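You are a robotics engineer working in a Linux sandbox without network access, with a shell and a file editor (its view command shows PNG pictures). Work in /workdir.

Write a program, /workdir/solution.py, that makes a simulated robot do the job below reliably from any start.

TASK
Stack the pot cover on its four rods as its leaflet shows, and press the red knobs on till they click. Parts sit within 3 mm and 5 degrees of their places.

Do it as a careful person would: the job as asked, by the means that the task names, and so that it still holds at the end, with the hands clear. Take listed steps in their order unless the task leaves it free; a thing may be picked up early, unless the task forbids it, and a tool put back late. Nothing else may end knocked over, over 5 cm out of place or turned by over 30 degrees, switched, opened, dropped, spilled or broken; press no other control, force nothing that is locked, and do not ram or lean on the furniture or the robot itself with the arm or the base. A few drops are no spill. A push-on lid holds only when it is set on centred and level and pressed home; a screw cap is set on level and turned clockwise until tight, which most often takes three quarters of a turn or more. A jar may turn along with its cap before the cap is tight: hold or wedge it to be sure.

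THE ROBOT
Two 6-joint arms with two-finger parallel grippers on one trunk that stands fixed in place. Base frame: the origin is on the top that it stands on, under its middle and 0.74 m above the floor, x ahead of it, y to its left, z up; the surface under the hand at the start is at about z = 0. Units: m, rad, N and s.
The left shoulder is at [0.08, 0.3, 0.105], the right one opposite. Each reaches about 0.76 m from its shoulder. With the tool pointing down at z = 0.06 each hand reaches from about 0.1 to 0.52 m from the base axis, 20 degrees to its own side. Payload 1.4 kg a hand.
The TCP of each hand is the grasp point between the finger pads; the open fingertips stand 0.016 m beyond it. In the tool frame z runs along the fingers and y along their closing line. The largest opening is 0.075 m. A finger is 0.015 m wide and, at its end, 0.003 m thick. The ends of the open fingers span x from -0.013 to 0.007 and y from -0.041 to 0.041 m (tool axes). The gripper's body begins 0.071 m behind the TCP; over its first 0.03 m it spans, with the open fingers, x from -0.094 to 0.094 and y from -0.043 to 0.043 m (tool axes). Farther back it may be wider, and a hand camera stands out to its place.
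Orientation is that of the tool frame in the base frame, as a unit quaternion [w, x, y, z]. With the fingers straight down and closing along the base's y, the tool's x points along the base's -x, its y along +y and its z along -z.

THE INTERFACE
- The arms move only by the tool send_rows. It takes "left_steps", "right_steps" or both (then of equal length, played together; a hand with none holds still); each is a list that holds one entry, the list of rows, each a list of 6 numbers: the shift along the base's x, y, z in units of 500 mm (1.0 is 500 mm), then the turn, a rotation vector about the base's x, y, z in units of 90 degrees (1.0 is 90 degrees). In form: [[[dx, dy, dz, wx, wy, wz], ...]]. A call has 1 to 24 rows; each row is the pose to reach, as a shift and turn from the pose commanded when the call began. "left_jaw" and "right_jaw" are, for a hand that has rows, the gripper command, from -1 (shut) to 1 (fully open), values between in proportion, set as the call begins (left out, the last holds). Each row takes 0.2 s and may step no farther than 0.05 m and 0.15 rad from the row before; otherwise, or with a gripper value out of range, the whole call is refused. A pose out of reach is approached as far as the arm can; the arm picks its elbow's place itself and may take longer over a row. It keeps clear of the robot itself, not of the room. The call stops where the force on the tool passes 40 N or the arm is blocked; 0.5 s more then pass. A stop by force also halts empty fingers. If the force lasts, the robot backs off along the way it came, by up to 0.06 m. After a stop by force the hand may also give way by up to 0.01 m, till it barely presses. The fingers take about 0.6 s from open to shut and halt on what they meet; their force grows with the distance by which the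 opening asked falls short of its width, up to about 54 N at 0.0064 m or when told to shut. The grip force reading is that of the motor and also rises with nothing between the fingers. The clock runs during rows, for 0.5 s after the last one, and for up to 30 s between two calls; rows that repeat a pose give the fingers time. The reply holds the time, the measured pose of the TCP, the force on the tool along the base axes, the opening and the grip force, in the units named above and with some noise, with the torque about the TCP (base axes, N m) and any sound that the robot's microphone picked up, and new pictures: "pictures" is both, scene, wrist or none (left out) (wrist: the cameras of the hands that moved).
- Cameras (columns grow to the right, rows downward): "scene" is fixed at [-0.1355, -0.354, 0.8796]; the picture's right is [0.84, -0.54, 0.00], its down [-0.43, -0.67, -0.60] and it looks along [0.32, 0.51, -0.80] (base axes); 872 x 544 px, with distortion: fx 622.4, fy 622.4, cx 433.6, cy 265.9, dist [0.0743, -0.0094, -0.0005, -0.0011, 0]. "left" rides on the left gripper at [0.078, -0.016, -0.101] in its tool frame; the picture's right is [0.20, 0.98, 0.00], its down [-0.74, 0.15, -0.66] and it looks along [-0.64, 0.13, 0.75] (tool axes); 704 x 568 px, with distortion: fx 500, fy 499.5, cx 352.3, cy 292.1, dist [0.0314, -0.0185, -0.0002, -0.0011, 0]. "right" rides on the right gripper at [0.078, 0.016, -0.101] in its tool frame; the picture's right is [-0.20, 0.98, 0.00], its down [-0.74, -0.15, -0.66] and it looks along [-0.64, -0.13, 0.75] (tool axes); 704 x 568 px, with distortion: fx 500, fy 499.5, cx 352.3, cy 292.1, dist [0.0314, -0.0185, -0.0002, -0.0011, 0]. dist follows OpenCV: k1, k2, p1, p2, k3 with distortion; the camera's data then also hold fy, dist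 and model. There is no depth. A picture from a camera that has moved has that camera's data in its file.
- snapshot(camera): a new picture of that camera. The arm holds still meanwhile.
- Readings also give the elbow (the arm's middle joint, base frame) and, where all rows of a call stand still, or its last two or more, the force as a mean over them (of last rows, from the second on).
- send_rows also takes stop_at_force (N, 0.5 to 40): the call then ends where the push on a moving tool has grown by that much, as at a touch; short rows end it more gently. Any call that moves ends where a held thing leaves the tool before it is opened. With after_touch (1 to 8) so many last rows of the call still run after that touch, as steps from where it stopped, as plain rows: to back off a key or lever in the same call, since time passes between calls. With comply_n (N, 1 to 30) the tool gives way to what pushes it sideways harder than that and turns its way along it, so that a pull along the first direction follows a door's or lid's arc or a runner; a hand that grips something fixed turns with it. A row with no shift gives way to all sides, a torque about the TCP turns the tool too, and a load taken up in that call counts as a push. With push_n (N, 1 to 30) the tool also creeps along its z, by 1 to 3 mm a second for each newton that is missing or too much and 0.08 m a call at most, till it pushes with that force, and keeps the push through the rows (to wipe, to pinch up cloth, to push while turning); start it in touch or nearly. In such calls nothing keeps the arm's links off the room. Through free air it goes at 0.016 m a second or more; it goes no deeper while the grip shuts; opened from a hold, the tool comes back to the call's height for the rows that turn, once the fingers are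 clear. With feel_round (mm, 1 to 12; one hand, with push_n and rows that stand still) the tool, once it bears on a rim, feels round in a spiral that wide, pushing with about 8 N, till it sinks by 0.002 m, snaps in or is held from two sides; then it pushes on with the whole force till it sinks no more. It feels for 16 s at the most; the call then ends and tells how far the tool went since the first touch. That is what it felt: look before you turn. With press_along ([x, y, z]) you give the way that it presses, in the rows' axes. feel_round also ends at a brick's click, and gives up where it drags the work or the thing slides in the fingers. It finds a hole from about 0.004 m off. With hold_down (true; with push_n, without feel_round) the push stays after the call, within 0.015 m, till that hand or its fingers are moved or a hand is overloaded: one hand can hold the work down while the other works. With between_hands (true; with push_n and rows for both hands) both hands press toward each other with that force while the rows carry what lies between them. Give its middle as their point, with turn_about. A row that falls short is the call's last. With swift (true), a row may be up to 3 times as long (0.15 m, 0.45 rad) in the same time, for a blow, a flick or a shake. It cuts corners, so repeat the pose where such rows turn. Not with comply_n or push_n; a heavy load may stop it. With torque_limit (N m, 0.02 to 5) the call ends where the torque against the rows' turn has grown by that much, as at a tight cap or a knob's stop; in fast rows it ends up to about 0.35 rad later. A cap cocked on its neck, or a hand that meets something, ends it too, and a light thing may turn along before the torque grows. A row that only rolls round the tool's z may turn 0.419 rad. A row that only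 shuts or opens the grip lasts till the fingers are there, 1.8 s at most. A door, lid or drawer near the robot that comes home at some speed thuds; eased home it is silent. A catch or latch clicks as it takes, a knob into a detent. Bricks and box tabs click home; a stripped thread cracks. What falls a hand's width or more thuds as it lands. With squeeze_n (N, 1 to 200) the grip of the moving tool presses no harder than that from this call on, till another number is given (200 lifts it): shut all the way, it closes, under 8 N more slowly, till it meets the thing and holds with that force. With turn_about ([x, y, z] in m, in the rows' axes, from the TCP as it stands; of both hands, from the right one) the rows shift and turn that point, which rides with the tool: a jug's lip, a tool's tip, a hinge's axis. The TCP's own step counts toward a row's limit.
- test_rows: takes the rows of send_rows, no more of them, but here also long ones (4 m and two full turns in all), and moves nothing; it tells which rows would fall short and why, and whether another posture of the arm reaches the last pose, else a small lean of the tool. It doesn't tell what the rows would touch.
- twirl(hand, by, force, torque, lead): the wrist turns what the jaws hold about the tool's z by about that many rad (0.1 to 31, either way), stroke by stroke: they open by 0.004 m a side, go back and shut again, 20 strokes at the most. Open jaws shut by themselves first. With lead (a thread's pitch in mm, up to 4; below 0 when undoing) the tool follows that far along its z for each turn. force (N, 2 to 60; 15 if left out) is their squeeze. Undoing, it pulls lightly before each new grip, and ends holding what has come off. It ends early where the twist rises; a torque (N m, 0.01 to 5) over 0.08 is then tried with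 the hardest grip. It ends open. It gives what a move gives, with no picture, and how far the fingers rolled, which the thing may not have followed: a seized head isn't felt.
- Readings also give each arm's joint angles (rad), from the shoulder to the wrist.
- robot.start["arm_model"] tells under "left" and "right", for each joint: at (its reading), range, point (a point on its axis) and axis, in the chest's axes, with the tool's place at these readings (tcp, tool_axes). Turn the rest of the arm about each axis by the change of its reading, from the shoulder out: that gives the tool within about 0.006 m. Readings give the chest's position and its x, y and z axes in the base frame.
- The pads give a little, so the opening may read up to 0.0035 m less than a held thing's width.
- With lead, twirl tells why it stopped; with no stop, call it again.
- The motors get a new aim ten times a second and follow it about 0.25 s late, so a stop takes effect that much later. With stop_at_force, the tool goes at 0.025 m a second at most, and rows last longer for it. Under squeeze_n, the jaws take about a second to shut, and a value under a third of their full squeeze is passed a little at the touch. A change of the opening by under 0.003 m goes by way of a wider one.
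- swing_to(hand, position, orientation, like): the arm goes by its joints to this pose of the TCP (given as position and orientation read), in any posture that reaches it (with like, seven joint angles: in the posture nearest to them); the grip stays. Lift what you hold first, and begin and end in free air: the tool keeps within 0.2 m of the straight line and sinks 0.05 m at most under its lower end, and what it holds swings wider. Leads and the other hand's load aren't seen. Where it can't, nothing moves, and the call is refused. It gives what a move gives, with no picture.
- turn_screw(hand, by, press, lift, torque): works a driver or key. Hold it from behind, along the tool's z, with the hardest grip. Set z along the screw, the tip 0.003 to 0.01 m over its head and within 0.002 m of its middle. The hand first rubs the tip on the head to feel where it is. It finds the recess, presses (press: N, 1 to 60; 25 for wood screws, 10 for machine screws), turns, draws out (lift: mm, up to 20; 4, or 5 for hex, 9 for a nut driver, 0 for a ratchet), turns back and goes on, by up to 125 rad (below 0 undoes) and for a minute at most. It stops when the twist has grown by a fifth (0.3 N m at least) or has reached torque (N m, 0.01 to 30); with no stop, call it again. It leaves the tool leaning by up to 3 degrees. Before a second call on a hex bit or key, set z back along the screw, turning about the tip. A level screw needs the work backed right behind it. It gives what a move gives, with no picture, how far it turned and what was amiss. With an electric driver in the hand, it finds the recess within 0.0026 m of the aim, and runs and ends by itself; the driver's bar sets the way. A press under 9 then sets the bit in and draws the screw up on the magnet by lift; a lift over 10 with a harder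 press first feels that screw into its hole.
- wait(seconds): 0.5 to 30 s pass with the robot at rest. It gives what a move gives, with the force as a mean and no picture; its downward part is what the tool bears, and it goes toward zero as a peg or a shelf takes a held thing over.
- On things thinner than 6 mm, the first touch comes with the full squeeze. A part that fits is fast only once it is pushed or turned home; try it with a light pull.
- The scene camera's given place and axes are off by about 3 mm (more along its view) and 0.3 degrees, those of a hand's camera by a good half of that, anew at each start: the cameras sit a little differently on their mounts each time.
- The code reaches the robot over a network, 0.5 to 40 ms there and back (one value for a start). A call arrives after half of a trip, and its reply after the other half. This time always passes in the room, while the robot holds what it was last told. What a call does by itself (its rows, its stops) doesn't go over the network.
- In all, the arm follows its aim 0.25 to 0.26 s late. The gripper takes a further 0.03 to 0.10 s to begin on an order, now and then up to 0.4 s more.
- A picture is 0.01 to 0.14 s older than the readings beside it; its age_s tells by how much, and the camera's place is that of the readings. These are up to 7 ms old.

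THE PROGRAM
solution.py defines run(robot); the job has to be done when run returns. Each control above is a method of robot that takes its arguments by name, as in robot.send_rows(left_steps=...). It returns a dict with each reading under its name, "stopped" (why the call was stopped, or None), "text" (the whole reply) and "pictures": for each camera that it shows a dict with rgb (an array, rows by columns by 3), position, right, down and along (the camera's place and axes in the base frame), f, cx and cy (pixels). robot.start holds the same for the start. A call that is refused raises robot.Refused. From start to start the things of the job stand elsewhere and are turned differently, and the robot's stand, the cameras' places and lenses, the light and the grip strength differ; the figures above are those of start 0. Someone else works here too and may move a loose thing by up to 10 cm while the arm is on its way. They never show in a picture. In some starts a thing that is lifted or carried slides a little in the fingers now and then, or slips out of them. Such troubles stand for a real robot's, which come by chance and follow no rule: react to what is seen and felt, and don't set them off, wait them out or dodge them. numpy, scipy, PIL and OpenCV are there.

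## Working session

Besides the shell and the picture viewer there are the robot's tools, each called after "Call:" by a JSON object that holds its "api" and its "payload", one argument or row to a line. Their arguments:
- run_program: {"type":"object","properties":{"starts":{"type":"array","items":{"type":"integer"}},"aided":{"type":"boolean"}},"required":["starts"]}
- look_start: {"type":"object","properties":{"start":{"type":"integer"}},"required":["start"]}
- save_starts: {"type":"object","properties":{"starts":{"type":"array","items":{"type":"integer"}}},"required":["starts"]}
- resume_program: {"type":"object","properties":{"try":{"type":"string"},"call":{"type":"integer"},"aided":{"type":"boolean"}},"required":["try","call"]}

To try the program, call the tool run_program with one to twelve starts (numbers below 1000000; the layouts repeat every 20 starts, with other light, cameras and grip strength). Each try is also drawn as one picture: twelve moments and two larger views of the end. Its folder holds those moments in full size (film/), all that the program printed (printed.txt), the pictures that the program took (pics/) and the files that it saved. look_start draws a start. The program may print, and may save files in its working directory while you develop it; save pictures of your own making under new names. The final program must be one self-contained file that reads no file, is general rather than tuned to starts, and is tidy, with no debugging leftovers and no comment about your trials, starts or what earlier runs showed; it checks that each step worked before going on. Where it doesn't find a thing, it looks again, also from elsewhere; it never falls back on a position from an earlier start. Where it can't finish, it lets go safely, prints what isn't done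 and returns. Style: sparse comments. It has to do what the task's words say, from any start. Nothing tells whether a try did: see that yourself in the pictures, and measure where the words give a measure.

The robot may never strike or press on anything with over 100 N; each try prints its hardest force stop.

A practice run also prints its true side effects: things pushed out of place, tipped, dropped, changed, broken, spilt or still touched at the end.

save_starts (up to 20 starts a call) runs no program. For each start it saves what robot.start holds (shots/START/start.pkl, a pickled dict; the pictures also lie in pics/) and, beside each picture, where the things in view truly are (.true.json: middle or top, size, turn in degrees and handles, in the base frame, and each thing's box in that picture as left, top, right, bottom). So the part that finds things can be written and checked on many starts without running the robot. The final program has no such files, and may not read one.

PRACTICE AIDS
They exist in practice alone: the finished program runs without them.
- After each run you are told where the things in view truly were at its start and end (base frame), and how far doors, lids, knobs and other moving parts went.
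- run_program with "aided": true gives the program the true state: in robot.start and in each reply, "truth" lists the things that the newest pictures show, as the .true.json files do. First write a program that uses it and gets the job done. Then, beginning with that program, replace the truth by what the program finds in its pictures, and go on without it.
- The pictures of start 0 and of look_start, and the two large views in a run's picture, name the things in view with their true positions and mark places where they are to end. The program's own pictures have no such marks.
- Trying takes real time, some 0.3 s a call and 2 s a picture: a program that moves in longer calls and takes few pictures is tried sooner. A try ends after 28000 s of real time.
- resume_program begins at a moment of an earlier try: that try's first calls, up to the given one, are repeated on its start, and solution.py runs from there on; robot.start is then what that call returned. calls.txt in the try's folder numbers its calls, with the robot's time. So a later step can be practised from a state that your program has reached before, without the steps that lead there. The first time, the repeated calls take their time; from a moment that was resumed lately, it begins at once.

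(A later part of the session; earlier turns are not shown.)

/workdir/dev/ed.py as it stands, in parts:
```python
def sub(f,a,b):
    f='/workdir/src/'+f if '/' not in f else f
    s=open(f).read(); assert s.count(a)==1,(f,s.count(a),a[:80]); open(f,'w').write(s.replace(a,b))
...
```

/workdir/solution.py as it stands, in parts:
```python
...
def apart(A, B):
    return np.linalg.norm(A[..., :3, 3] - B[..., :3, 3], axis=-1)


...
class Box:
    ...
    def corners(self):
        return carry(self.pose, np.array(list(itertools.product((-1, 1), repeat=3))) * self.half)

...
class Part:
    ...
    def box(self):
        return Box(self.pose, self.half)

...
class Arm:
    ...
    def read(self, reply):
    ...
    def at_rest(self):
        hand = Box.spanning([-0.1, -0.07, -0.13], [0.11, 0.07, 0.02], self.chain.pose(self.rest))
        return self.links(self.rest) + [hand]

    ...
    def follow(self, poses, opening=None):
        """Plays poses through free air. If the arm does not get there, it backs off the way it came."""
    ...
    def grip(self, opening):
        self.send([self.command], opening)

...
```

```bash
cd /workdir && cat src/70_plan.py src/75_survey.py
```

```text
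# ---------------------------------------------------------------- choosing grips

APPROACH = 0.045
HOVER = 0.005
STAND_OFF = 0.018
OPENINGS = (0.054, 0.039)
RELEASE = 0.040


class Grips:
    """The ways to hold a kind of part: tool poses in the part's frame, and their costs."""

    def __init__(self, is_knob):
        if is_knob:
            leans = np.arange(-120, 121, 10) * DEG
            self.lean, rise = np.array(list(itertools.product(leans, (0, 0.003, 0.0115)))).T
            pinch, pad = -0.004 * Z, np.array([-0.002, 0, 0.0095]) + rise[:, None] * Z
            self.cost = 1.5 * np.minimum((self.lean - 10 * DEG) ** 2, 1) + (rise / 0.005) ** 2
            self.seats = (np.abs(self.lean - 10 * DEG) < 45 * DEG) & (rise < 0.005)
            self.spins = about(Z, np.arange(0, 360, 15) * DEG)
        else:
            leans = np.array([-20, -10, 0, 8, 14, 19, 24, 31, 40]) * DEG
            offsets = (0, -0.015, 0.015, -0.04, 0.04)
            self.lean, offset, rise = np.array(list(itertools.product(leans, offsets, (0, 0.009)))).T
            pinch, pad = np.c_[offset, 0 * offset, rise], np.array([-0.004, 0, 0.005])
            self.cost = 2 * (self.lean - 19 * DEG) ** 2 + 40 * np.abs(offset) + 35 * rise
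            self.seats = np.abs(offset) < 0.02
            self.spins = about(Z, [0, np.pi])
        self.poses = shift(pinch) @ about(Y, -self.lean) @ DOWN @ shift(-pad)


GRIPS = {is_knob: Grips(is_knob) for is_knob in (False, True)}


@dataclasses.dataclass
class Move:
    """Take the part with the tool at a pose, where it lies in the hand so, and bring it to the goal."""
    cost: float
    arm: Arm
    part: Part
    in_hand: np.ndarray
    tool: np.ndarray = None
    opening: float = None
    goal: np.ndarray = None
    seat: Part = None


def raised(tool, height):
    """The tool moved up in the plane of its fingers."""
    y = tool[..., :3, 1]
    return shift(height * unit(Z - y * y[..., 2:])) @ tool


def way_up(tool):
    return [raised(tool, height) for height in (0, 0.012, 0.028, APPROACH)]


def way_off_rods(goal, half_height, tilt):
    """Poses of a part from its seat to the stand-off over the rods. It may tilt as it leaves their tips."""
    tips = ROD_TOP + half_height - goal[..., 2:3, 3]
    foot = shift(-half_height * Z)
    low = [shift(share * np.maximum(tips - 0.02, 0) * Z) @ goal for share in (0, 0.3, 1)]
    return low + [shift((tips + height) * Z) @ goal @ foot @ about(X, share * tilt) @ inv(foot)
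                  for height, share in ((HOVER, 0.65), (STAND_OFF, 1))]


def reach_cost(arm, stages, passes=1, spare=1):
    """Cost of the postures at the first and last tool poses; infinite out of reach."""
    cost = 0
    for tools in (stages[0], stages[-1]):
        q, slack = arm.calibration.solve(tools, passes)
        usable = (slack > 0.01 + 0.04 * spare) & (tools[..., 2, 2] < -0.35)
        cost = cost + np.where(usable, 2.5 * np.maximum(0.25 - slack, 0) + 0.3 * q[..., 4] ** 2
                               + 0.3 * np.maximum(q[..., 1] - 0.3, 0), np.inf)
    return cost


def access_cost(arm, stages, opening, without=(), spare=1):
    """As reach_cost, but also infinite where the arm would touch something at one of the stages."""
    cost = reach_cost(arm, stages, spare=spare)
    for k, tools in enumerate(stages):
        live = np.isfinite(cost)
        if live.any():
            q, slack = arm.calibration.solve(tools[live])
            room = arm.room(q, opening, without=without, cap=0.013)
            tight = 25 * (0.013 - room) if k else 150 * (np.maximum(0.004 - room, 0) + arm.crowding(tools[live]))
            cost[live] += np.where((room > 0.004 * spare - 0.003) & (slack > 0.02 * spare), tight, np.inf)
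    return cost


def grip_frames(part, as_ball):
    """Frames in which to apply the grips, the part's pose in each once it is squeezed, and their costs."""
    spins = GRIPS[part.is_knob].spins
    frame, holes_up = face_up(part)
    if as_ball:
        leans = about(X, np.linspace(-0.48, 0.48, 9))
        frames = (shift(frame[:3, 3] + 0.002 * Z) @ spins[:, None] @ leans).reshape(-1, 4, 4)
        return frames, inv(frames) @ frame, 3 * np.abs(frames[:, 2, 1])
    if part.is_knob:
        frames = frame @ about(Z, np.arctan2(frame[2, 1], frame[2, 0])) @ spins
        cost = 3 * np.abs(frames[:, 2, 1])
    else:
        roll = np.arctan2(frame[2, 1], frame[2, 2])
        rolls = np.array([0, -0.5, -1]) * roll if abs(roll) > 0.1 else np.array([0, -0.2, 0.2])
        frames = ((frame @ about(X, rolls))[:, None] @ spins).reshape(-1, 4, 4)
        cost = 4 * np.abs(rolls).repeat(2)
    return frames, about(X, np.full(len(frames), 0 if holes_up else np.pi / 2)), cost


def pick_options(arm, part, as_ball=False):
    """For each grip, the best move that takes the part by it, with no goal yet. A knob may be taken as a ball."""
    grips = GRIPS[part.is_knob].poses
    frames, squeezed, extra = grip_frames(part, as_ball)
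    tools, openings = frames[:, None] @ grips, (0.039, 0.033) if as_ball else OPENINGS
    cost = np.array([access_cost(arm, way_up(tools), opening, [part]) + extra[:, None] + 0.4 * k
                     for k, opening in enumerate(openings)])
    for name, tool in part.failures:
        if name == arm.name:
            cost += 3 * np.exp(-np.sum(gap(tool, tools)[..., 3:] ** 2, -1) / 0.3)
    wide, which = np.divmod(cost.reshape(-1, len(grips)).argmin(0), len(frames))
    return [Move(cost[w, f, g], arm, part, inv(grips[g]) @ squeezed[f], tools[f, g], openings[w])
            for g, (w, f) in enumerate(zip(wide, which))]


def threading_cost(arm, seat, goals, grips, spare=1):
    """The least cost of bringing a part down on the rods by these grips, and its tilt at their tips."""
    tilts = np.array([0] if seat.is_knob else [0, -0.08, 0.08, -0.16, 0.16])
    cost = np.array([access_cost(arm, [pose @ grips for pose in way_off_rods(goals, seat.half[2], tilt)],
                                 RELEASE, spare=spare) + 3 * abs(tilt) for tilt in tilts])
    return cost.min(0), tilts[cost.argmin(0)]


def seat_options(arm, seats):
    """For each grip: the least cost of bringing a part to a seat, with the goal and the seat."""
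    grips = GRIPS[seats[0].is_knob]
    goals = np.concatenate([seat.pose @ grips.spins for seat in seats])
    cost = np.full((len(goals), len(grips.poses)), np.inf)
    cost[:, grips.seats] = threading_cost(arm, seats[0], goals[:, None], grips.poses[grips.seats])[0]
    if not seats[0].is_knob:
        hole = carry(inv(grips.poses @ arm.calibration.mount()), [[-ROD_SPAN, 0, SLAT_HALF[2]]])[:, 0]
        cost += 0.5 * (hole[:, 1] < -0.55 * hole[:, 2])  # The camera should see the near hole.
    best = cost.argmin(0)
    return 1.5 * (cost.min(0) + grips.cost), goals[best], [seats[k // len(grips.spins)] for k in best]


def free_spots(world, part, spare):
    """Level poses for the part that have room round them."""
    xy = np.array(list(itertools.product(np.arange(0.13, 0.5, 0.03), np.arange(-0.54, 0.55, 0.03))))
    xy = xy[world.board().distance(np.c_[xy, 0 * xy[:, 0]]) < 0.12]
    spots = shift(np.c_[xy, world.ground(xy) + part.half[2]])
    spots = (spots[:, None] @ about(Z, np.arange(0, 180, 180 if part.is_knob else 15) * DEG)).reshape(-1, 4, 4)
    axis = np.linspace(-1, 1, 9)[:, None] * (part.half[0] - part.half[1]) * X
    rim = Box(np.eye(4), [0.02 + spare] * 3 if part.is_knob else [0.045, 0.014 + spare, 0]).corners()
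    level = np.ptp(world.ground(carry(spots, rim)), axis=1) == 0
    level &= world.ground(carry(spots, 1.4 * axis)).max(1) < spots[:, 2, 3] - 0.01
    stack = Box(world.floor, [FLOOR_HALF + 0.02 * part.is_knob] * 3)
    boxes = world.MAST + [world.leaflet(), stack] + world.parts([part])
    room = np.min([box.distance(carry(spots, axis)).min(1) for box in boxes], 0)
    return spots[level & (room > 0.04 + spare)]


def resting_ways(part, righting):
    """Poses, from a spot, in which the hand may let go of the part, and their costs.

    To be righted, a slat is rolled past its tipping point, and a knob is stood up as far as the hand can tilt.
    """
    if not righting:
        angles, cost = np.zeros(1), np.zeros(1)
    elif part.is_knob:
        angles = np.array([0, -10, 10, -20, 20, -30, 30]) * DEG
        cost = 8 * angles ** 2
    else:
        angles, cost = np.array([28, 34, 146, 152, -28, -34, -146, -152]) * DEG, np.tile([0, 0.6, 0.6, 0], 2)
    spins = about(Z, np.arange(0, 360, 30 if part.is_knob else 180) * DEG)
    ways = (spins[:, None] @ about(Y if part.is_knob else X, angles)).reshape(-1, 4, 4)
    lift = -carry(ways, part.skin)[..., 2].min(1) - part.half[2]
    return shift(lift[:, None] * Z) @ ways, np.tile(cost, len(spins))


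def best_relay(world, holds, spots, righting, next_grips):
    """The best of the holds, with a goal at one of the spots. next_grips has each arm's costs of the grips to follow."""
    part = holds[0].part
    grips = GRIPS[part.is_knob]
    onward = []
    for arm, cost in next_grips.items():
        for g in np.argsort(cost)[:3]:
            if np.isfinite(cost[g]):
                tools = spots[:, None] @ grips.spins @ grips.poses[g]
                onward.append((arm, tools, reach_cost(arm, way_up(tools), 0).min(1) + cost[g]))
    detour = 12 + 10 * apart(spots, world.floor) * (1 if next_grips else -0.3)
    value = np.minimum.reduce([detour] + [cost for _, _, cost in onward])
    ways, way_cost = resting_ways(part, righting)
    best = None
    for hold in holds:
        arm, grip = hold.arm, inv(hold.in_hand)
        hand = carry(spots[0] @ ways @ grip, hand_solids(0.03, arm.side).reshape(-1, 3))
        above_table = hand[..., 2].min(1) > spots[0, 2, 3] - part.half[2]
        goals = spots[:, None] @ ways[above_table]
        if not goals.size:
            continue
        failed = sum(np.exp(-(apart(spots, tool) / 0.05) ** 2) for _, tool in part.failures)
        fixed = hold.cost + way_cost[above_table] + (value + apart(spots, part.pose) + 3 * failed)[:, None]
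        bound = fixed + reach_cost(arm, way_up(goals @ grip), 0)
        order = np.argsort(bound, axis=None)[:min(np.isfinite(bound).sum(), 1500)]
        for batch in np.array_split(order, len(order) // 60 + 1):
            index = np.unravel_index(batch, bound.shape)
            if not len(batch) or (best and bound[index][0] > best.cost - 0.3):
                break
            total = fixed[index] + access_cost(arm, way_up(goals[index] @ grip), 0.033, [part])
            for k in np.argsort(total)[:4]:
                if total[k] < (best.cost if best else np.inf):
                    s = index[0][k]
                    if not any(np.isfinite(access_cost(a, way_up(t[s]), OPENINGS[0], [part])).any()
                               for a, t, _ in onward):
                        total[k] += detour[s] - value[s]
                    if not best or total[k] < best.cost:
                        best = dataclasses.replace(hold, cost=total[k], goal=goals[index][k])
    return best


def relay(world, holds, seatings, upright):
    """The best of the holds, with a goal on the table from which the part can be taken on toward a seat."""
    part, arm = holds[0].part, holds[0].arm
    spots = free_spots(world, part, 0.0 if upright else 0.015)
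    spots = spots[apart(spots, part.pose) > (0.04 if upright else -1)]
    if not len(spots):
        return None
    move = best_relay(world, holds, spots, not upright, {a: cost for a, (cost, _, _) in seatings.items()})
    if move is None and part.is_knob and not upright:
        # The knob is laid down again where it can be gripped from its dome's side, and so be stood up.
        lying = (spots[::2, None] @ about(Z, np.arange(0, 360, 30) * DEG) @ about(Y, np.pi / 2)).reshape(-1, 4, 4)
        cost = np.where(np.abs(GRIPS[True].lean + 50 * DEG) < 0.01, GRIPS[True].cost, np.inf)
        move = best_relay(world, holds, lying, False, {arm: cost, arm.other: cost})
    return move


def plan_relay(world, picks, seatings):
    """As relay, from each arm's options to pick a part: the best grip for each lean."""
    part = picks[0][0].part
    grips = GRIPS[part.is_knob]
    upright = part.tilt() < 0.6
    holds = []
    for options in picks:
        cost = np.array([move.cost for move in options]) + 0.6 * grips.cost
        chosen = [g for lean in np.unique(grips.lean)
                  for g in np.argsort(np.where(grips.lean == lean, cost, np.inf))[:2]]
        chosen = sorted({g for g in chosen if np.isfinite(cost[g])}, key=lambda g: cost[g])
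        holds += [dataclasses.replace(options[g], cost=cost[g]) for g in chosen[:8 if upright else 30]]
    return relay(world, sorted(holds, key=lambda move: move.cost), seatings, upright) if holds else None


def plan_move(world, arms, parts, seats, busy=None):
    """The best next move for one of the parts: to a seat if possible, else to a better place."""
    seatings = {arm: seat_options(arm, seats) for arm in arms}
    if not any(np.isfinite(cost).any() for cost, _, _ in seatings.values()):
        return None
    picks = {part: [pick_options(arm, part) for arm in arms] for part in parts}
    for move in (move for part in parts for options in picks[part] for move in options):
        move.cost += 0.7 * (move.arm is not busy) - move.part.match
    moves = [dataclasses.replace(move, cost=move.cost + cost, goal=goal, seat=seat)
             for part in parts if part.tilt() < 0.6 for arm, options in zip(arms, picks[part])
             for move, cost, goal, seat in zip(options, *seatings[arm]) if np.isfinite(move.cost + cost)]
    if moves:
        return min(moves, key=lambda move: move.cost)
    relays = (plan_relay(world, picks[part], seatings)
              for part in sorted(parts, key=lambda p: len(p.failures) - p.match))
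    awkward = (plan_relay(world, [pick_options(arm, part, as_ball=True) for arm in arms], seatings)
               for part in parts if part.is_knob)
    return next(filter(None, itertools.chain(relays, awkward)), None)


def plan_rescue(world, arms, kind):
    """A move that fetches a later part from a place where the growing stack would shut it in."""
    for part in world.loose:
        below = LAYERS[LAYERS.index(kind):LAYERS.index(part.kind)]
        if not below or len(part.failures) > 1 or world.cover()[0].distance(part.pose[:3, 3]) > 0.058:
            continue
        stacked = world.stacked
        world.stacked = stacked + [seat for layer in below for seat in world.free_seats(layer)]
        later = min(move.cost + cost for arm in arms
                    for move, cost in zip(pick_options(arm, part), GRIPS[part.is_knob].cost))
        world.stacked = stacked
        if later > 4:
            seatings = {arm: seat_options(arm, world.free_seats(part.kind)) for arm in arms}
            move = plan_relay(world, [pick_options(arm, part) for arm in arms], seatings)
            trace('rescue', brief(part), later, move and move.cost)  # DBG
            if move:
                return move
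    return None


def plan_clearing(world, arms, wanted):
    """A move that takes away a loose part which lies close to one of the wanted parts or seats."""
    def distance(part):
        return min(other.box().distance(carry(part.pose, part.skin)).min() for other in wanted if other is not part)

    relays = (plan_relay(world, [pick_options(arm, part) for arm in arms], {})
              for part in sorted(world.loose, key=distance) if distance(part) < 0.03)
    return next(filter(None, relays), None)
# ---------------------------------------------------------------- keeping track of the parts

SCENE_DOUBT = np.diag([0.0016] * 3 + [0.002] * 3) ** 2


class Survey:
    """Keeps the loose parts up to date and knows where a missing one may still lie."""

    def __init__(self, robot, world, arms):
        self.robot, self.world, self.arms = robot, world, arms
        self.scene_pose = None
        self.floor_moved = False
        self.refuted = []
        self.tried = []
        self.spots = np.array(list(itertools.product(np.arange(0.03, 0.58, 0.03), np.arange(-0.69, 0.7, 0.03), [0.03])))
        self.unseen = np.ones(len(self.spots))
        self.overseen = np.zeros(len(self.spots))
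        self.random = np.random.default_rng(0)

    def scene(self):
        picture = self.robot.snapshot(camera='scene')['pictures']['scene']
        return View(picture, self.scene_pose, SCENE_DOUBT, [solid for arm in self.arms for solid in arm.solids()])

    def find_cover(self):
        """Finds the floor in the scene, or else from a hand, and takes a first look at the parts."""
        world, views = self.world, [self.scene()]
        found = [find_floor(views[0])]
        for arm, heading in itertools.product(self.arms, (-0.6, 0.0)):
            if max(evidence for evidence, _ in found) < 15:
                arm.travel(np.array([arm.side * heading, -0.6, 1.3, 1.4, 0, 0]), OPEN)
                views.append(self.scene())
                found += [find_floor(views[-1]), find_floor(arm.picture())]
        evidence, floor = max(found, key=lambda f: f[0])
        trace('floor', floor[:3, 3], [round(e) for e, _ in found])  # DBG
        if evidence <= 0:
            raise Trouble('the floor of the cover was not found')
        world.floor = floor
        for arm in self.arms:
            arm.choose_rest()
            arm.park()
        views.append(self.scene())
        world.floor = max([(evidence, floor), find_floor(views[-1])], key=lambda f: f[0])[1]
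        for view in views:
            if locate_camera(view, floor, 10 * view.cov):
                self.scene_pose = view.pose
        self.unseen = world.likely(self.spots[:, :2])
        for view in views:
            balance(view, world)
            self.take_in(view, fixed=True)

    def calibrate(self, arm):
        """Looks at the floor from postures that differ as much as possible."""
        visited = []
        while len(arm.calibration.sights) < 4 and len(visited) < 9:
            q, _ = arm.viewpoints(self.world.floor[:3, 3] + 0.05 * Z, (0.26, 0.36))
            q = q[(arm.chain.pose(q)[:, 2, 3] > 0.14) & (np.abs(q[:, 5]) < 1.7)]
            novelty = [np.linalg.norm((q - v) * [2, 2, 2, 1.5, 1.5, 0.7], axis=1) for v in visited]
            k = arm.first_clear(q, 0.2 * arm.effort(q) - np.min(novelty or [0], 0))
            if k is None:
                break
            visited.append(q[k])
            arm.travel(q[k], OPEN)
            self.take_in(arm.look())

    def known(self, kind):
        return [part for part in self.world.loose if part.kind == kind]

    def missing(self, kind):
        """How many parts of a kind should be lying about."""
        return len(self.world.free_seats(kind)) - sum(arm.held.kind == kind for arm in self.arms if arm.held)

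    def suspect(self, point, radius=0.12):
        self.unseen += np.exp(-0.5 * np.sum((self.spots - point)[:, :2] ** 2, 1) / radius ** 2)

    def forget(self, part):
        trace('  forget', brief(part))  # DBG
        self.world.loose.remove(part)
        self.suspect(part.pose[:3, 3])

    def take_in(self, view, fixed=False):
        """Updates the loose parts by a view from a hand or the fixed camera, and gives those that it showed."""
        world, shown, added = self.world, [], []
        for found in find_parts(view, world, filter(self.missing, LAYERS)):
            same = [part for part in self.known(found.kind) if part not in shown
                    and part.box().distance(found.pose[:3, 3]) < 0.008 / min(part.sharpness, found.sharpness, 1)]
            part = min(same, key=lambda p: apart(p.pose, found.pose), default=None)
            trace('    found', brief(found), 'new' if part is None else mm(found.pose[:3, 3] - part.pose[:3, 3]))  # DBG
            if part is None:
                refuted = sum(other.kind == found.kind and apart(other.pose, found.pose) < 0.01 for other in self.refuted)
                if refuted > found.certain + (found.sharpness > 1):
                    continue
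                part = found
                world.loose.append(part)
                added.append(part)
            elif found.sharpness > 0.7 * part.sharpness:
                part.pose, part.match, part.sharpness = found.pose, found.match, found.sharpness
            part.certain |= found.certain
            shown.append(part)
        for part in list(world.loose):
            share, colour = part.colour_share(view, world.screens([part]))
            if part not in shown and share > 0.7 and colour < 0.15:
                self.forget(part)
        for kind in LAYERS:
            def trust(part):
                moved = [apart(part.pose, new.pose) for new in added if new.kind == kind and part not in shown]
                return part.certain, min(moved + [0.13]), part.match + 0.1 * min(part.sharpness, 2)

            for part in sorted(self.known(kind), key=trust, reverse=True)[self.missing(kind):]:
                self.forget(part)
        if fixed:
            self.overseen = 1.7 * self.coverage(view)
        else:
            self.unseen *= 1 - self.coverage(view)
        for kind in ('yellow', 'blue', 'red'):
            if len(self.known(kind)) < self.missing(kind):
                self.unseen += 0.3 * self.unexplained(view, kind)
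        return [part for part in shown if part in world.loose]

    def coverage(self, view):
        """For each spot, the chance that the view reveals a part there."""
        pixels = view.focal[0] / np.linalg.norm(self.spots - view.eye, axis=1) / 1000
        covered = view.shows(self.spots, self.world.screens(), 0.012) & view.frames(self.spots, 35 * pixels[:, None])
        return covered * np.minimum(0.6 * pixels, 0.9)

    def unexplained(self, view, kind):
        """The spots that show a kind's colour though nothing known is there."""
        uv = view.project(self.spots)
        bare = view.frames(self.spots) & ~hidden_by(self.world.screens(), view.eye, view.at_height(uv, 0), 0.01)
        return bare & self.world.open_to_parts(self.spots[:, :2]) & (likeness(sample(view.colours, uv), kind) > 0.9)

    def overview(self):
        for arm in self.arms:
            arm.park()
        view = self.scene()
        balance(view, self.world)
        keep_view(view, self.world, 'scene')  # DBG
        self.take_in(view, fixed=True)

    def view_cost(self, arm, cameras, target):
        """Counts against camera poses with something in the way, and those near one already tried."""
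        screens = self.world.screens(self.world.loose) + [box.corners() for box in arm.other.at_rest() + arm.at_rest()[:1]]
        tried = sum(np.exp(-(apart(cameras, camera) / 0.08) ** 2) for camera in self.tried)
        return 3 * hidden_by(screens, target, cameras[:, :3, 3], 0.008) + tried

    def search(self):
        """Looks from where a hand sees most of the places at which a missing part may lie."""
        chance = self.unseen * np.maximum(1 - self.overseen, 0.2) + 1e-9
        options = []
        for target, arm in itertools.product(self.random.choice(self.spots, 10, p=chance / chance.sum()), self.arms):
            q, cameras = arm.viewpoints(target, (0.28, 0.35, 0.42), (self.random.uniform(-0.3, 0.3), -0.3, 1))
            cost = self.view_cost(arm, cameras, target) + 2 * cameras[:, 2, 2]
            for k in {arm.first_clear(q, cost + 3 * self.random.random(len(q))) for _ in range(4)} - {None}:
                gain = chance @ self.coverage(arm.preview(q[k], cameras[k]))
                options.append((gain / (6 + arm.effort(q[k])), arm, q[k]))
        if options:
            _, arm, q = max(options, key=lambda option: option[0])
            trace('search', arm.name, round(_ * (6 + arm.effort(q)), 1), 'of', round(chance.sum(), 1))  # DBG
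            arm.travel(q, OPEN)
            self.take_in(arm.look())

    def take_stock(self):
        for _ in range(4):
            if any(len(self.known(kind)) < self.missing(kind) for kind in LAYERS):
                self.search()

    def find(self, kind):
        for look in [self.overview] + [self.search] * 4:
            if not self.known(kind):
                look()
        if not self.known(kind):
            self.refuted.clear()
            raise Trouble(f'no {Part(kind, None).name} was found')

    def close_view(self, arm, part, posture=None):
        """Looks between the fingers if the arm can, else from farther off and past their tips."""
        target = part.pose[:3, 3]
        near = (0.19, 0.24, 0.29) if part.is_knob else (0.24, 0.29)
        for distances, bearings in ((near, [(0, -0.15, 1)]), (near + (0.35, 0.42), [(x, -0.3, 1) for x in (-0.3, 0, 0.3)])):
            q, cameras = map(np.concatenate, zip(*(arm.viewpoints(target, distances, b) for b in bearings)))
            cost = 0.3 * arm.effort(q) if posture is None else np.linalg.norm(q - posture, axis=1)
            k = arm.first_clear(q, cost + self.view_cost(arm, cameras, target) + 4 * apart(cameras, part.pose), 0.018)
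            if k is not None:
                arm.travel(q[k], OPEN)
                return arm.look()
        if posture is None:
            raise Trouble(f'the {part.name} cannot be seen from close by')
        return self.close_view(arm.other, part)

    def inspect(self, arm, part, posture):
        """Measures a loose part from close by, in about the given posture."""
        part.sharpness = min(part.sharpness, 0.5)
        view = self.close_view(arm, part, posture)
        if part not in self.take_in(view):
            self.refuted.append(part)
            self.tried.append(view.pose)
            if part in self.world.loose:
                self.forget(part)
            raise Trouble(f'the {part.name} is not where it was seen')

    def sight_floor(self, arm):
        """Improves an arm's calibration near its posture, and makes sure that the floor is still in its place."""
        q, _ = arm.viewpoints(self.world.floor[:3, 3] + 0.06 * Z, (0.22, 0.28), (0.25 * arm.side, -0.3, 1))
        cost = np.linalg.norm(q - arm.q, axis=1)
        for _ in range(3):
            k = arm.first_clear(q, cost)
            if k is None:
                return
            arm.travel(q[k])
            if not arm.look().floor_match < SIGHTED:
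                return
            cost += 3 * (np.linalg.norm(q - q[k], axis=1) < 0.6)
        self.floor_moved = True
        raise Trouble('the floor of the cover has left its place')

    def on_rods(self, view, seat):
        """The pose of the part that the view shows on the rods over a seat, or None."""
        solids = self.world.screens(self.world.loose)
        cov = np.diag([0.001, 0.001, 0.003, 0.03, 0.03, 0.01]) ** 2
        heights = np.arange(0, ROD_TOP + seat.half[2] - seat.pose[2, 3], 0.007)
        fit = refit(view, seat, shift(heights[:, None] * Z) @ seat.pose, cov, solids)
        colour = Part(seat.kind, fit.pose).colour_share(view, solids)[1]
        aside = np.linalg.norm(gap(seat.pose, fit.pose)[:2])
        trace('  on rods', fit.match, fit.share, colour, mm(gap(seat.pose, fit.pose)))  # DBG
        return fit.pose if fit.match > 0.42 and colour > 0.5 and aside < 0.004 else None
```

```bash
cd /workdir && cat src/80_task.py && cat dev/build.py dev/hooks.py
```

```text
# ---------------------------------------------------------------- the job

MAX_STEPS = 60
MAX_STEPS_PER_PART = 14
MAX_SECONDS = 1500
TOUCH = 12
PRESS = 32
SEATED = 0.003
PROBES = 0.0028 * np.array([[0, 0], [1, 0], [-1, 0], [0, 0], [0, 1], [0, -1]])


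class Job:
    def __init__(self, robot):
        self.world = World()
        self.arms = left, right = [Arm(robot, name, self.world) for name in ('left', 'right')]
        left.other, right.other = right, left
        self.survey = Survey(robot, self.world, self.arms)
        self.busy = None
        self.unsure = None

    def choose(self, kind):
        """The next move, for a part that the same arm has just seen from close by."""
        world, seats = self.world, self.world.free_seats(kind)
        parts, fresh = self.survey.known(kind), None
        for _ in range(6):
            move = plan_rescue(world, self.arms, kind) or plan_move(world, self.arms, parts, seats, self.busy)
            if move is None and fresh:
                parts = self.survey.known(kind)
                move = (plan_move(world, self.arms, parts, seats, self.busy)
                        or plan_clearing(world, self.arms, parts + seats))
                if move is None:
                    break
            trace('plan', move and (move.arm.name, brief(move.part), 'seat' if move.seat else 'relay', 'lean', round(np.arctan2(move.in_hand[2, 0], move.in_hand[0, 0] * -1) / DEG), mm(move.in_hand[:3, 3]), round(float(move.cost), 1), mm(move.goal[:3, 3])))  # DBG
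            if move is None:
                part = min(parts, key=lambda p: p.sharpness)
                arm, posture = self.arms[int(part.pose[1, 3] < 0)], None
            elif (move.arm, move.part) == fresh:
                return move
            else:
                arm, part = move.arm, move.part
                posture = arm.calibration.solve(raised(move.tool, APPROACH))[0]
            self.survey.inspect(arm, part, posture)
            self.busy, fresh = arm, (arm, part)
            parts = [part] if part.kind == kind else self.survey.known(kind)
        raise Trouble(f'no way was found to bring a {seats[0].name} to its place')

    def pick(self, move):
        arm, part = move.arm, move.part
        arm.go(raised(move.tool, APPROACH), move.opening)
        cov = np.diag([0.002] * 3 + [0.02] * 3) ** 2
        fit = refit(arm.look(), part, lengthwise(part, part.pose), cov, self.world.screens([part]))
        trace('  pre-grasp', fit.match, fit.share, mm(gap(part.pose, fit.pose)))  # DBG
        part.failures.append((arm.name, move.tool))
        tool, in_sight = move.tool, fit.share > 0.3
        if in_sight:
            if fit.match < 0.42 or apart(fit.pose, part.pose) > 0.012:
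                raise Trouble(f'the {part.name} is no longer where it was seen')
            tool = shift(fit.pose[:3, 3] - part.pose[:3, 3]) @ tool
        arm.way_out = way_up(tool)
        arm.settle(raised(tool, 0.032), 0.0015)
        if not arm.ease([tool], TOUCH):
            raise Trouble(f'the fingers met something on their way to the {part.name}')
        trace('  at grasp', mm(gap(arm.pose, tool)))  # DBG
        arm.grip(0)
        trace('  gripped', arm.opening, mm(gap(arm.pose, tool)), arm.force)  # DBG
        if abs(arm.opening - 2 * part.half[1]) > 0.005:
            arm.grip(move.opening)
            raise Trouble(f'the grip missed the {part.name}')
        self.world.loose.remove(part)
        arm.hold(part, shift((inv(arm.pose) @ tool)[:3, 3] * [1, 0, 1]) @ move.in_hand)
        arm.withdraw()
        part.failures.clear()

    def plan_held(self, arm, kind):
        """A move for the part as it now lies in the hand."""
        part, seats = arm.held, self.world.free_seats(kind)
        hold = Move(0, arm, part, arm.in_hand)
        upright = abs(arm.in_hand[2, 2]) > 0.5
        firm = arm.in_hand[2, 3] < (0.014 if part.is_knob else 0.026)
        if part.kind == kind and upright and firm and not part.failures:
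            spins = GRIPS[part.is_knob].spins
            goals = np.concatenate([seat.pose @ spins for seat in seats])
            cost = threading_cost(arm, seats[0], goals, inv(arm.in_hand), 0.5)[0]
            if np.isfinite(cost.min()):
                return dataclasses.replace(hold, goal=goals[cost.argmin()], seat=seats[cost.argmin() // len(spins)])
        seatings = {a: seat_options(a, seats) for a in self.arms if part.kind == kind}
        move = relay(self.world, [hold], seatings, upright) or relay(self.world, [hold], seatings, not upright)
        if move is None:
            raise Trouble(f'no place was found to lay the {part.name} down')
        return move

    def way_to_seat(self, move):
        """Tool poses from the seat up to the stand-off, for the part as it now lies in the hand."""
        grip = inv(move.arm.in_hand)
        cost, tilt = threading_cost(move.arm, move.seat, move.goal[None], grip, 0)
        if not np.isfinite(cost[0]):
            raise Trouble(f'the {move.part.name} has shifted too far in the fingers')
        return [pose @ grip for pose in way_off_rods(move.goal, move.seat.half[2], tilt[0])]

    def line_up(self, move):
        """Holds the part just over the rod tips, until a look confirms its place."""
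        arm = move.arm
        for _ in range(3):
            arm.glide(self.way_to_seat(move)[-2])
            arm.look()
            way = self.way_to_seat(move)
            if apart(arm.pose, way[-2]) < 0.005:
                break
        arm.settle(way[-2], 0.0006)
        arm.way_out = way
        return way

    def thread(self, move):
        """Brings the part over the rods and a little way down them. If it lands on their tips, it tries beside."""
        arm, seat, goal = move.arm, move.seat, move.goal
        arm.go_near(self.way_to_seat(move)[-1])
        view = arm.look()
        ahead = unit(gap(view.pose, arm.pose)[:3] * [1, 1, 0])
        for attempt, offset in enumerate(PROBES @ [ahead, np.cross(Z, ahead)]):
            move.goal = shift(offset) @ goal
            if not offset.any() and (attempt or view.floor_match < SIGHTED):
                self.survey.sight_floor(arm)
            arm.go(self.way_to_seat(move)[-1])
            self.unsure, arm.clicked = seat, False
            arm.look()
            way = self.line_up(move)
            arm.ease([way[2]], TOUCH, 1 if seat.is_knob else 2)
            reached = arm.pose @ arm.in_hand
            if reached[2, 3] - seat.half[2] < ROD_TOP - 0.005:
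                if attempt:
                    move.goal = shift(gap(goal, reached)[:3] * [1, 1, 0]) @ goal
                return
            arm.withdraw()
        move.part.failures.append((arm.name, arm.pose))
        raise Trouble(f'the {move.part.name} does not go over the rod tips')

    def bring_home(self, move):
        """Takes a threaded slat down to its seat, or presses a knob until it clicks. True if that was felt."""
        arm = move.arm
        for depth in (0.005, 0.010, 0.016, 0.024):
            home = move.goal @ inv(arm.in_hand)
            if move.seat.is_knob:
                if not arm.clicked:
                    arm.ease([shift(-depth * Z) @ home], PRESS, 1)
                if arm.clicked:
                    arm.settle(home, 0.002)
                    return True
            elif arm.ease([home], TOUCH + 3):
                return True
            arm.look()
            home = move.goal @ inv(arm.in_hand)
            arm.settle(shift((arm.pose[2, 3] - home[2, 3] + 0.002) * Z) @ home, 0.001)
        return False

    def seat(self, move):
        """Brings a threaded part home, lets go and looks at it."""
        arm, seat = move.arm, move.seat
        felt = self.bring_home(move)
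        arm.release(RELEASE)
        arm.withdraw()
        pose = self.survey.on_rods(arm.look(), seat)
        if not felt or pose is None or apart(pose, seat.pose) > SEATED:
            raise Trouble(f'the {seat.name} does not seem to be home')
        self.world.stacked.append(seat)
        self.unsure = None

    def regrip(self, seat, pose):
        """Takes hold of a part that sits on its rods short of home."""
        options = [(cost, arm, grip, goal) for arm in self.arms
                   for cost, goal, _, grip in zip(*seat_options(arm, [seat]), GRIPS[seat.is_knob].poses)]
        cost, arm, grip, goal = min(options, key=lambda option: option[0])
        move = Move(cost, arm, Part(seat.kind, pose), inv(grip), goal=goal, seat=seat)
        self.busy, arm.in_hand, arm.clicked = arm, move.in_hand, False
        way = self.way_to_seat(move)
        tool = shift((pose[2, 3] - goal[2, 3]) * Z) @ way[0]
        arm.go(shift(max(tool[2, 3] + 0.032 - way[-1][2, 3], 0) * Z) @ way[-1], RELEASE)
        arm.way_out = way
        if not arm.ease([tool], TOUCH):
            raise Trouble(f'the fingers met something on their way to the {seat.name}')
        arm.grip(0)
        arm.hold(move.part, move.in_hand)
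        arm.look()
        return move

    def lay_down(self, move):
        arm, part = move.arm, move.part
        part.failures.append((arm.name, move.goal @ inv(arm.in_hand)))
        arm.go(raised(move.goal @ inv(arm.in_hand), APPROACH))
        self.survey.take_in(arm.look())
        tool = move.goal @ inv(arm.in_hand)
        if clearance(carry(move.goal[None], part.skin), 0, self.world.parts()) < -0.001 or not np.isfinite(
                access_cost(arm, way_up(tool[None]), 0.033, spare=0)):
            raise Trouble(f'the place for the {part.name} does not suit any more')
        arm.way_out = way_up(tool)
        arm.glide(raised(tool, 0.028))
        arm.ease([shift(-0.001 * Z) @ tool], TOUCH)
        if arm.pose[2, 3] - tool[2, 3] > 0.008:
            raise Trouble(f'the {part.name} met something on its way down')
        arm.release(RELEASE - 0.004 * (abs(tool[2, 1]) > 0.5))
        part.pose, part.sharpness, part.failures = move.goal, 0.4, []
        if part.tilt() < 0.7:
            part.pose = rested(self.world, levelled(part), part.skin)
        self.world.loose.append(part)
        arm.withdraw()

    def resolve(self):
        """Finds out where a part is that left the hand over its rods, and brings it home if it is on them."""
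        arm, seat = self.busy, self.unsure
        for _ in range(2):
            view = self.survey.close_view(arm, seat, arm.q)
            pose = self.survey.on_rods(view, seat)
            if pose is not None:
                break
            self.survey.tried.append(view.pose)
        else:
            self.unsure = None
            return
        self.world.loose = [part for part in self.world.loose if apart(part.pose, pose) > 0.02]
        if apart(pose, seat.pose) < SEATED and (arm.clicked or not seat.is_knob):
            self.world.stacked.append(seat)
            self.unsure = None
        else:
            self.seat(self.regrip(seat, pose))

    def step(self, kind):
        holder = next((arm for arm in self.arms if arm.held), None)
        if holder is not None:
            holder.look()
            move = self.plan_held(holder, kind)
        elif self.unsure is not None:
            self.resolve()
            return
        else:
            self.survey.find(kind)
            move = self.choose(kind)
            self.pick(move)
        self.unsure = None
        if move.seat is None:
            self.lay_down(move)
        else:
            self.thread(move)
            self.seat(move)

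    def attempt(self, action, *arguments):
        try:
            action(*arguments)
        except Trouble as trouble:
            print(f'Trouble: {trouble}.')
            trace('TROUBLE', trouble)  # DBG
            for arm in self.arms:
                arm.recover()
                if arm.lost is not None:
                    self.survey.suspect(arm.lost)
                    arm.lost = None
            return False
        return True

    def work(self):
        world = self.world
        if not any(self.attempt(self.survey.find_cover) for _ in range(3)):
            return
        for arm in self.arms:
            any(self.attempt(self.survey.calibrate, arm) for _ in range(3))
        self.attempt(self.survey.take_stock)
        counts = []
        for _ in range(MAX_STEPS):
            kind = next(filter(world.free_seats, LAYERS), None)
            counts.append(len(world.stacked))
            stuck = counts.count(counts[-1]) > MAX_STEPS_PER_PART or self.survey.floor_moved
            if kind is None or stuck or self.arms[0].time > MAX_SECONDS:
                break
            self.attempt(self.step, kind)

    def finish(self):
        for arm in self.arms:
            if arm.held is not None:
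                arm.held.failures.append((arm.name, arm.pose))
                any(self.attempt(self.step, arm.held.kind) or arm.held is None for _ in range(3))
            any(self.attempt(arm.park) for _ in range(2))


def run(robot):
    job = Job(robot)
    job.work()
    job.finish()
    if job.world.floor is None:
        print('Not done: the floor of the cover was not found.')
        return
    left_out = [seat.name for kind in LAYERS for seat in job.world.free_seats(kind)]
    print('Not done: still to be put on: ' + ', '.join(left_out) + '.' if left_out else 'The pot cover is stacked.')
"""python3 dev/build.py [dev|final|extra files]"""
import glob,sys
src='\n\n'.join(open(f).read() for f in sorted(glob.glob('/workdir/src/*.py')))
hooks=open('/workdir/dev/hooks.py').read()
open('/workdir/dev/lib.py','w').write(src+'\n\n'+hooks)
if len(sys.argv)>1:
    if sys.argv[1]=='final':
        out=''.join(l for l in src.splitlines(True) if not l.rstrip().endswith('# DBG'))
    else:
        out=src+'\n\n'+hooks+''.join('\n\n'+open(f).read() for f in sys.argv[1:] if f!='dev')
    open('/workdir/solution.py','w').write(out)
import pickle, time, traceback
np.set_printoptions(precision=4,suppress=True,linewidth=200)
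LIMIT=6000
class Rec:
    """Development wrapper: logs every call."""
    now=None
    def __init__(s, robot):
        s.r=robot; s.start=robot.start; s.Refused=robot.Refused; s.log=[]; s.t0=time.time(); s.wait=0
        s.lines=[]; s.views=[]; s.t=0; Rec.now=s; s.npic=0
    def __getattr__(s,name):
        def call(**kw):
            if time.time()-s.t0>LIMIT or s.t>1100: raise RuntimeError('watchdog')
            t=time.time(); r=getattr(s.r,name)(**kw); s.wait+=time.time()-t
            s.t=r.get('time_s',s.t); s.last=r
            s.log.append((name,kw,{**r,'pictures':{c:{k:v for k,v in p.items() if k!='rgb'} for c,p in r['pictures'].items()}},time.time()-t))
            for l in r.get('text','').split('\n'):
                if 'leant' in l or 'out of reach' in l: trace('   NOTE:',l)
            if r.get('stopped'): trace('   stopped:',r['stopped'])
            for k in r:
                if ('sound' in k or 'heard' in k) and r[k]: trace('   sound:',k,r[k])
            return r
        return call
    def save(s,extra=None):
        pickle.dump((s.start,s.log,s.views),open('log.pkl','wb'))
        open('trace.txt','w').write('\n'.join(s.lines)+'\n')
        print('real',round(time.time()-s.t0),'waiting',round(s.wait),'sim',round(s.t),'calls',len(s.log),'views',len(s.views))
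VERBOSE=[False]
def trace(*a):
    s=Rec.now
    if s and time.time()-s.t0>LIMIT+60: raise RuntimeError('watchdog')
    line=(f'[{len(s.log)} t={s.t:.0f}] ' if s else '')+' '.join(str(round(x,4)) if isinstance(x,float) else str(x) for x in a)
    if s: s.lines.append(line)
    if VERBOSE[0]: print(line)
def mm(d): return (np.asarray(d)*1000).round(1)
def brief(p): return f'{p.kind} {mm(p.pose[:3,3])} yaw {np.arctan2(p.pose[1,0],p.pose[0,0])/DEG:.0f} tilt {p.tilt()/DEG:.0f} m {p.match:.2f} s {p.sharpness:.2f}'
def keep_view(view,world,name,arm=None):
    s=Rec.now
    if s is None: return
    s.views.append(dict(call=len(s.log),cam=name,pose=view.pose,cov=view.cov,robot=np.array(view.robot),floor=world.floor,
        loose=[(p.kind,p.pose) for p in world.loose],stacked=[(p.kind,p.pose) for p in world.stacked],
        held=None if arm is None or arm.held is None else (arm.held.kind,arm.in_hand),
        mount=None if arm is None else arm.calibration.mount(),opening=None if arm is None else arm.opening))
if 'run' in globals():
    _run=run
    def run(robot):
        robot=Rec(robot)
        try: _run(robot)
        except Exception: print(traceback.format_exc()[-1500:])
        finally: robot.save()
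```

```bash
cd /workdir && python3 dev/build.py final && wc solution.py && awk 'length>120{print FILENAME": "FNR": "length": "$0}' solution.py; grep -n "trace\|keep_view\|mm(\|brief(\|\.info\|truth\|Rec\b" solution.py; python3 -m pyflakes solution.py 2>&1 | head; python3 - <<'E'
import ast,re,collections
s=open('/workdir/solution.py').read()
t=ast.parse(s)
names=set()
for n in ast.walk(t):
    if isinstance(n,(ast.FunctionDef,ast.ClassDef)): names.add(n.name)
    if isinstance(n,ast.Attribute) and isinstance(n.ctx,ast.Store): names.add(n.attr)
    if isinstance(n,ast.Name) and isinstance(n.ctx,ast.Store): names.add(n.id)
loads=collections.Counter()
for n in ast.walk(t):
    if isinstance(n,ast.Attribute) and isinstance(n.ctx,ast.Load): loads[n.attr]+=1
    if isinstance(n,ast.Name) and isinstance(n.ctx,ast.Load): loads[n.id]+=1
print([n for n in names if not loads[n]])
# per function unused locals / args
for f in ast.walk(t):
    if isinstance(f,ast.FunctionDef):
        st={n.id for n in ast.walk(f) if isinstance(n,ast.Name) and isinstance(n.ctx,ast.Store)}|{a.arg for a in f.args.args}
        ld={n.id for n in ast.walk(f) if isinstance(n,ast.Name) and isinstance(n.ctx,ast.Load)}
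        u=st-ld-{'_','self','cls'}
        if u: print(f.name,u)
E
```

```text
  2287  13481 110448 solution.py
solution.py: 1663: 121:     """The best of the holds, with a goal at one of the spots. next_grips has each arm's costs of the grips to follow."""
solution.py: 1868: 122:                 refuted = sum(other.kind == found.kind and apart(other.pose, found.pose) < 0.01 for other in self.refuted)
solution.py: 1919: 123:         screens = self.world.screens(self.world.loose) + [box.corners() for box in arm.other.at_rest() + arm.at_rest()[:1]]
solution.py: 1955: 124:         for distances, bearings in ((near, [(0, -0.15, 1)]), (near + (0.35, 0.42), [(x, -0.3, 1) for x in (-0.3, 0, 0.3)])):
443:        self.information = np.zeros((6, 6))
469:                self.information = slope.T @ (slope * weight[:, None])
470:                d = np.linalg.solve(self.information + belief, slope.T @ (weight * offset) + belief @ home)
480:        scatter = inv(self.information / strength + inv(cov))
584:    doubt = view.focal[0] * np.sqrt(np.trace(cov[3:, 3:]) + np.trace(cov[:3, :3]) / depth ** 2)
607:    unbiased = np.linalg.solve(fit.information + np.eye(6), fit.pull)
608:    return nudged(view.pose, -unbiased), fit.information
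847:    return fit.share ** 2 / (1000 / view.scale(middle) + 100 * np.sqrt(np.trace(view.doubt(middle)[:3, :3])))
python3.13: No module named pyflakes
['__init__', 'run', '_']
```

```bash
cd /workdir && cat dev/ed.py && python3 - <<'E'
import sys; sys.path.insert(0,'dev')
from ed import sub
sub('70_plan','''    """The best of the holds, with a goal at one of the spots. next_grips has each arm's costs of the grips to follow."""''','''    """The best of the holds, with a goal at one of the spots. next_grips has each arm's costs of the next grip."""''')
sub('75_survey','''                refuted = sum(other.kind == found.kind and apart(other.pose, found.pose) < 0.01 for other in self.refuted)''','''                refuted = sum(p.kind == found.kind and apart(p.pose, found.pose) < 0.01 for p in self.refuted)''')
sub('75_survey','''        screens = self.world.screens(self.world.loose) + [box.corners() for box in arm.other.at_rest() + arm.at_rest()[:1]]
''','''        robot = arm.other.at_rest() + arm.at_rest()[:1]
        screens = self.world.screens(self.world.loose) + [box.corners() for box in robot]
''')
sub('75_survey','''        for distances, bearings in ((near, [(0, -0.15, 1)]), (near + (0.35, 0.42), [(x, -0.3, 1) for x in (-0.3, 0, 0.3)])):
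''','''        between, past = [(0, -0.15, 1)], [(x, -0.3, 1) for x in (-0.3, 0, 0.3)]
        for distances, bearings in ((near, between), (near + (0.35, 0.42), past)):
''')
E
python3 dev/build.py final && awk 'length>120{print FILENAME": "FNR": "length": "$0}' solution.py; python3 -c "import solution"
```

```text
def sub(f,a,b):
    f='/workdir/src/'+f if '/' not in f else f
    s=open(f).read(); assert s.count(a)==1,(f,s.count(a),a[:80]); open(f,'w').write(s.replace(a,b))
def cut(f,a,b,new):
    f='/workdir/src/'+f if '/' not in f else f
    s=open(f).read(); i=s.index(a); j=s.index(b,i+1) if b else len(s); open(f,'w').write(s[:i]+new+s[j:])
solution.py: 1663: 121:     """The best of the holds, with a goal at one of the spots. next_grips has each arm's costs of the grips to follow."""
solution.py: 1868: 122:                 refuted = sum(other.kind == found.kind and apart(other.pose, found.pose) < 0.01 for other in self.refuted)
solution.py: 1919: 123:         screens = self.world.screens(self.world.loose) + [box.corners() for box in arm.other.at_rest() + arm.at_rest()[:1]]
solution.py: 1955: 124:         for distances, bearings in ((near, [(0, -0.15, 1)]), (near + (0.35, 0.42), [(x, -0.3, 1) for x in (-0.3, 0, 0.3)])):Traceback (most recent call last):
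  File "<stdin>", line 3, in <module>
  File "/workdir/dev/ed.py", line 3, in sub
    s=open(f).read(); assert s.count(a)==1,(f,s.count(a),a[:80]); open(f,'w').write(s.replace(a,b))
      ~~~~^^^
FileNotFoundError: [Errno 2] No such file or directory: '/workdir/src/70_plan'
```

```bash
cd /workdir && python3 - <<'E'
import sys; sys.path.insert(0,'dev')
from ed import sub
sub('70_plan.py','''    """The best of the holds, with a goal at one of the spots. next_grips has each arm's costs of the grips to follow."""''','''    """The best of the holds, with a goal at one of the spots. next_grips has each arm's costs of the next grip."""''')
sub('75_survey.py','''                refuted = sum(other.kind == found.kind and apart(other.pose, found.pose) < 0.01 for other in self.refuted)''','''                refuted = sum(p.kind == found.kind and apart(p.pose, found.pose) < 0.01 for p in self.refuted)''')
sub('75_survey.py','''        screens = self.world.screens(self.world.loose) + [box.corners() for box in arm.other.at_rest() + arm.at_rest()[:1]]
''','''        robot = arm.other.at_rest() + arm.at_rest()[:1]
        screens = self.world.screens(self.world.loose) + [box.corners() for box in robot]
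''')
sub('75_survey.py','''        for distances, bearings in ((near, [(0, -0.15, 1)]), (near + (0.35, 0.42), [(x, -0.3, 1) for x in (-0.3, 0, 0.3)])):
''','''        between, past = [(0, -0.15, 1)], [(x, -0.3, 1) for x in (-0.3, 0, 0.3)]
        for distances, bearings in ((near, between), (near + (0.35, 0.42), past)):
''')
E
python3 dev/build.py final && awk 'length>120{print FILENAME": "FNR": "length": "$0}' solution.py; python3 -c "import solution"; rm -rf __pycache__; cp solution.py /tmp/final_v1.py
```

```text
(no output)
```

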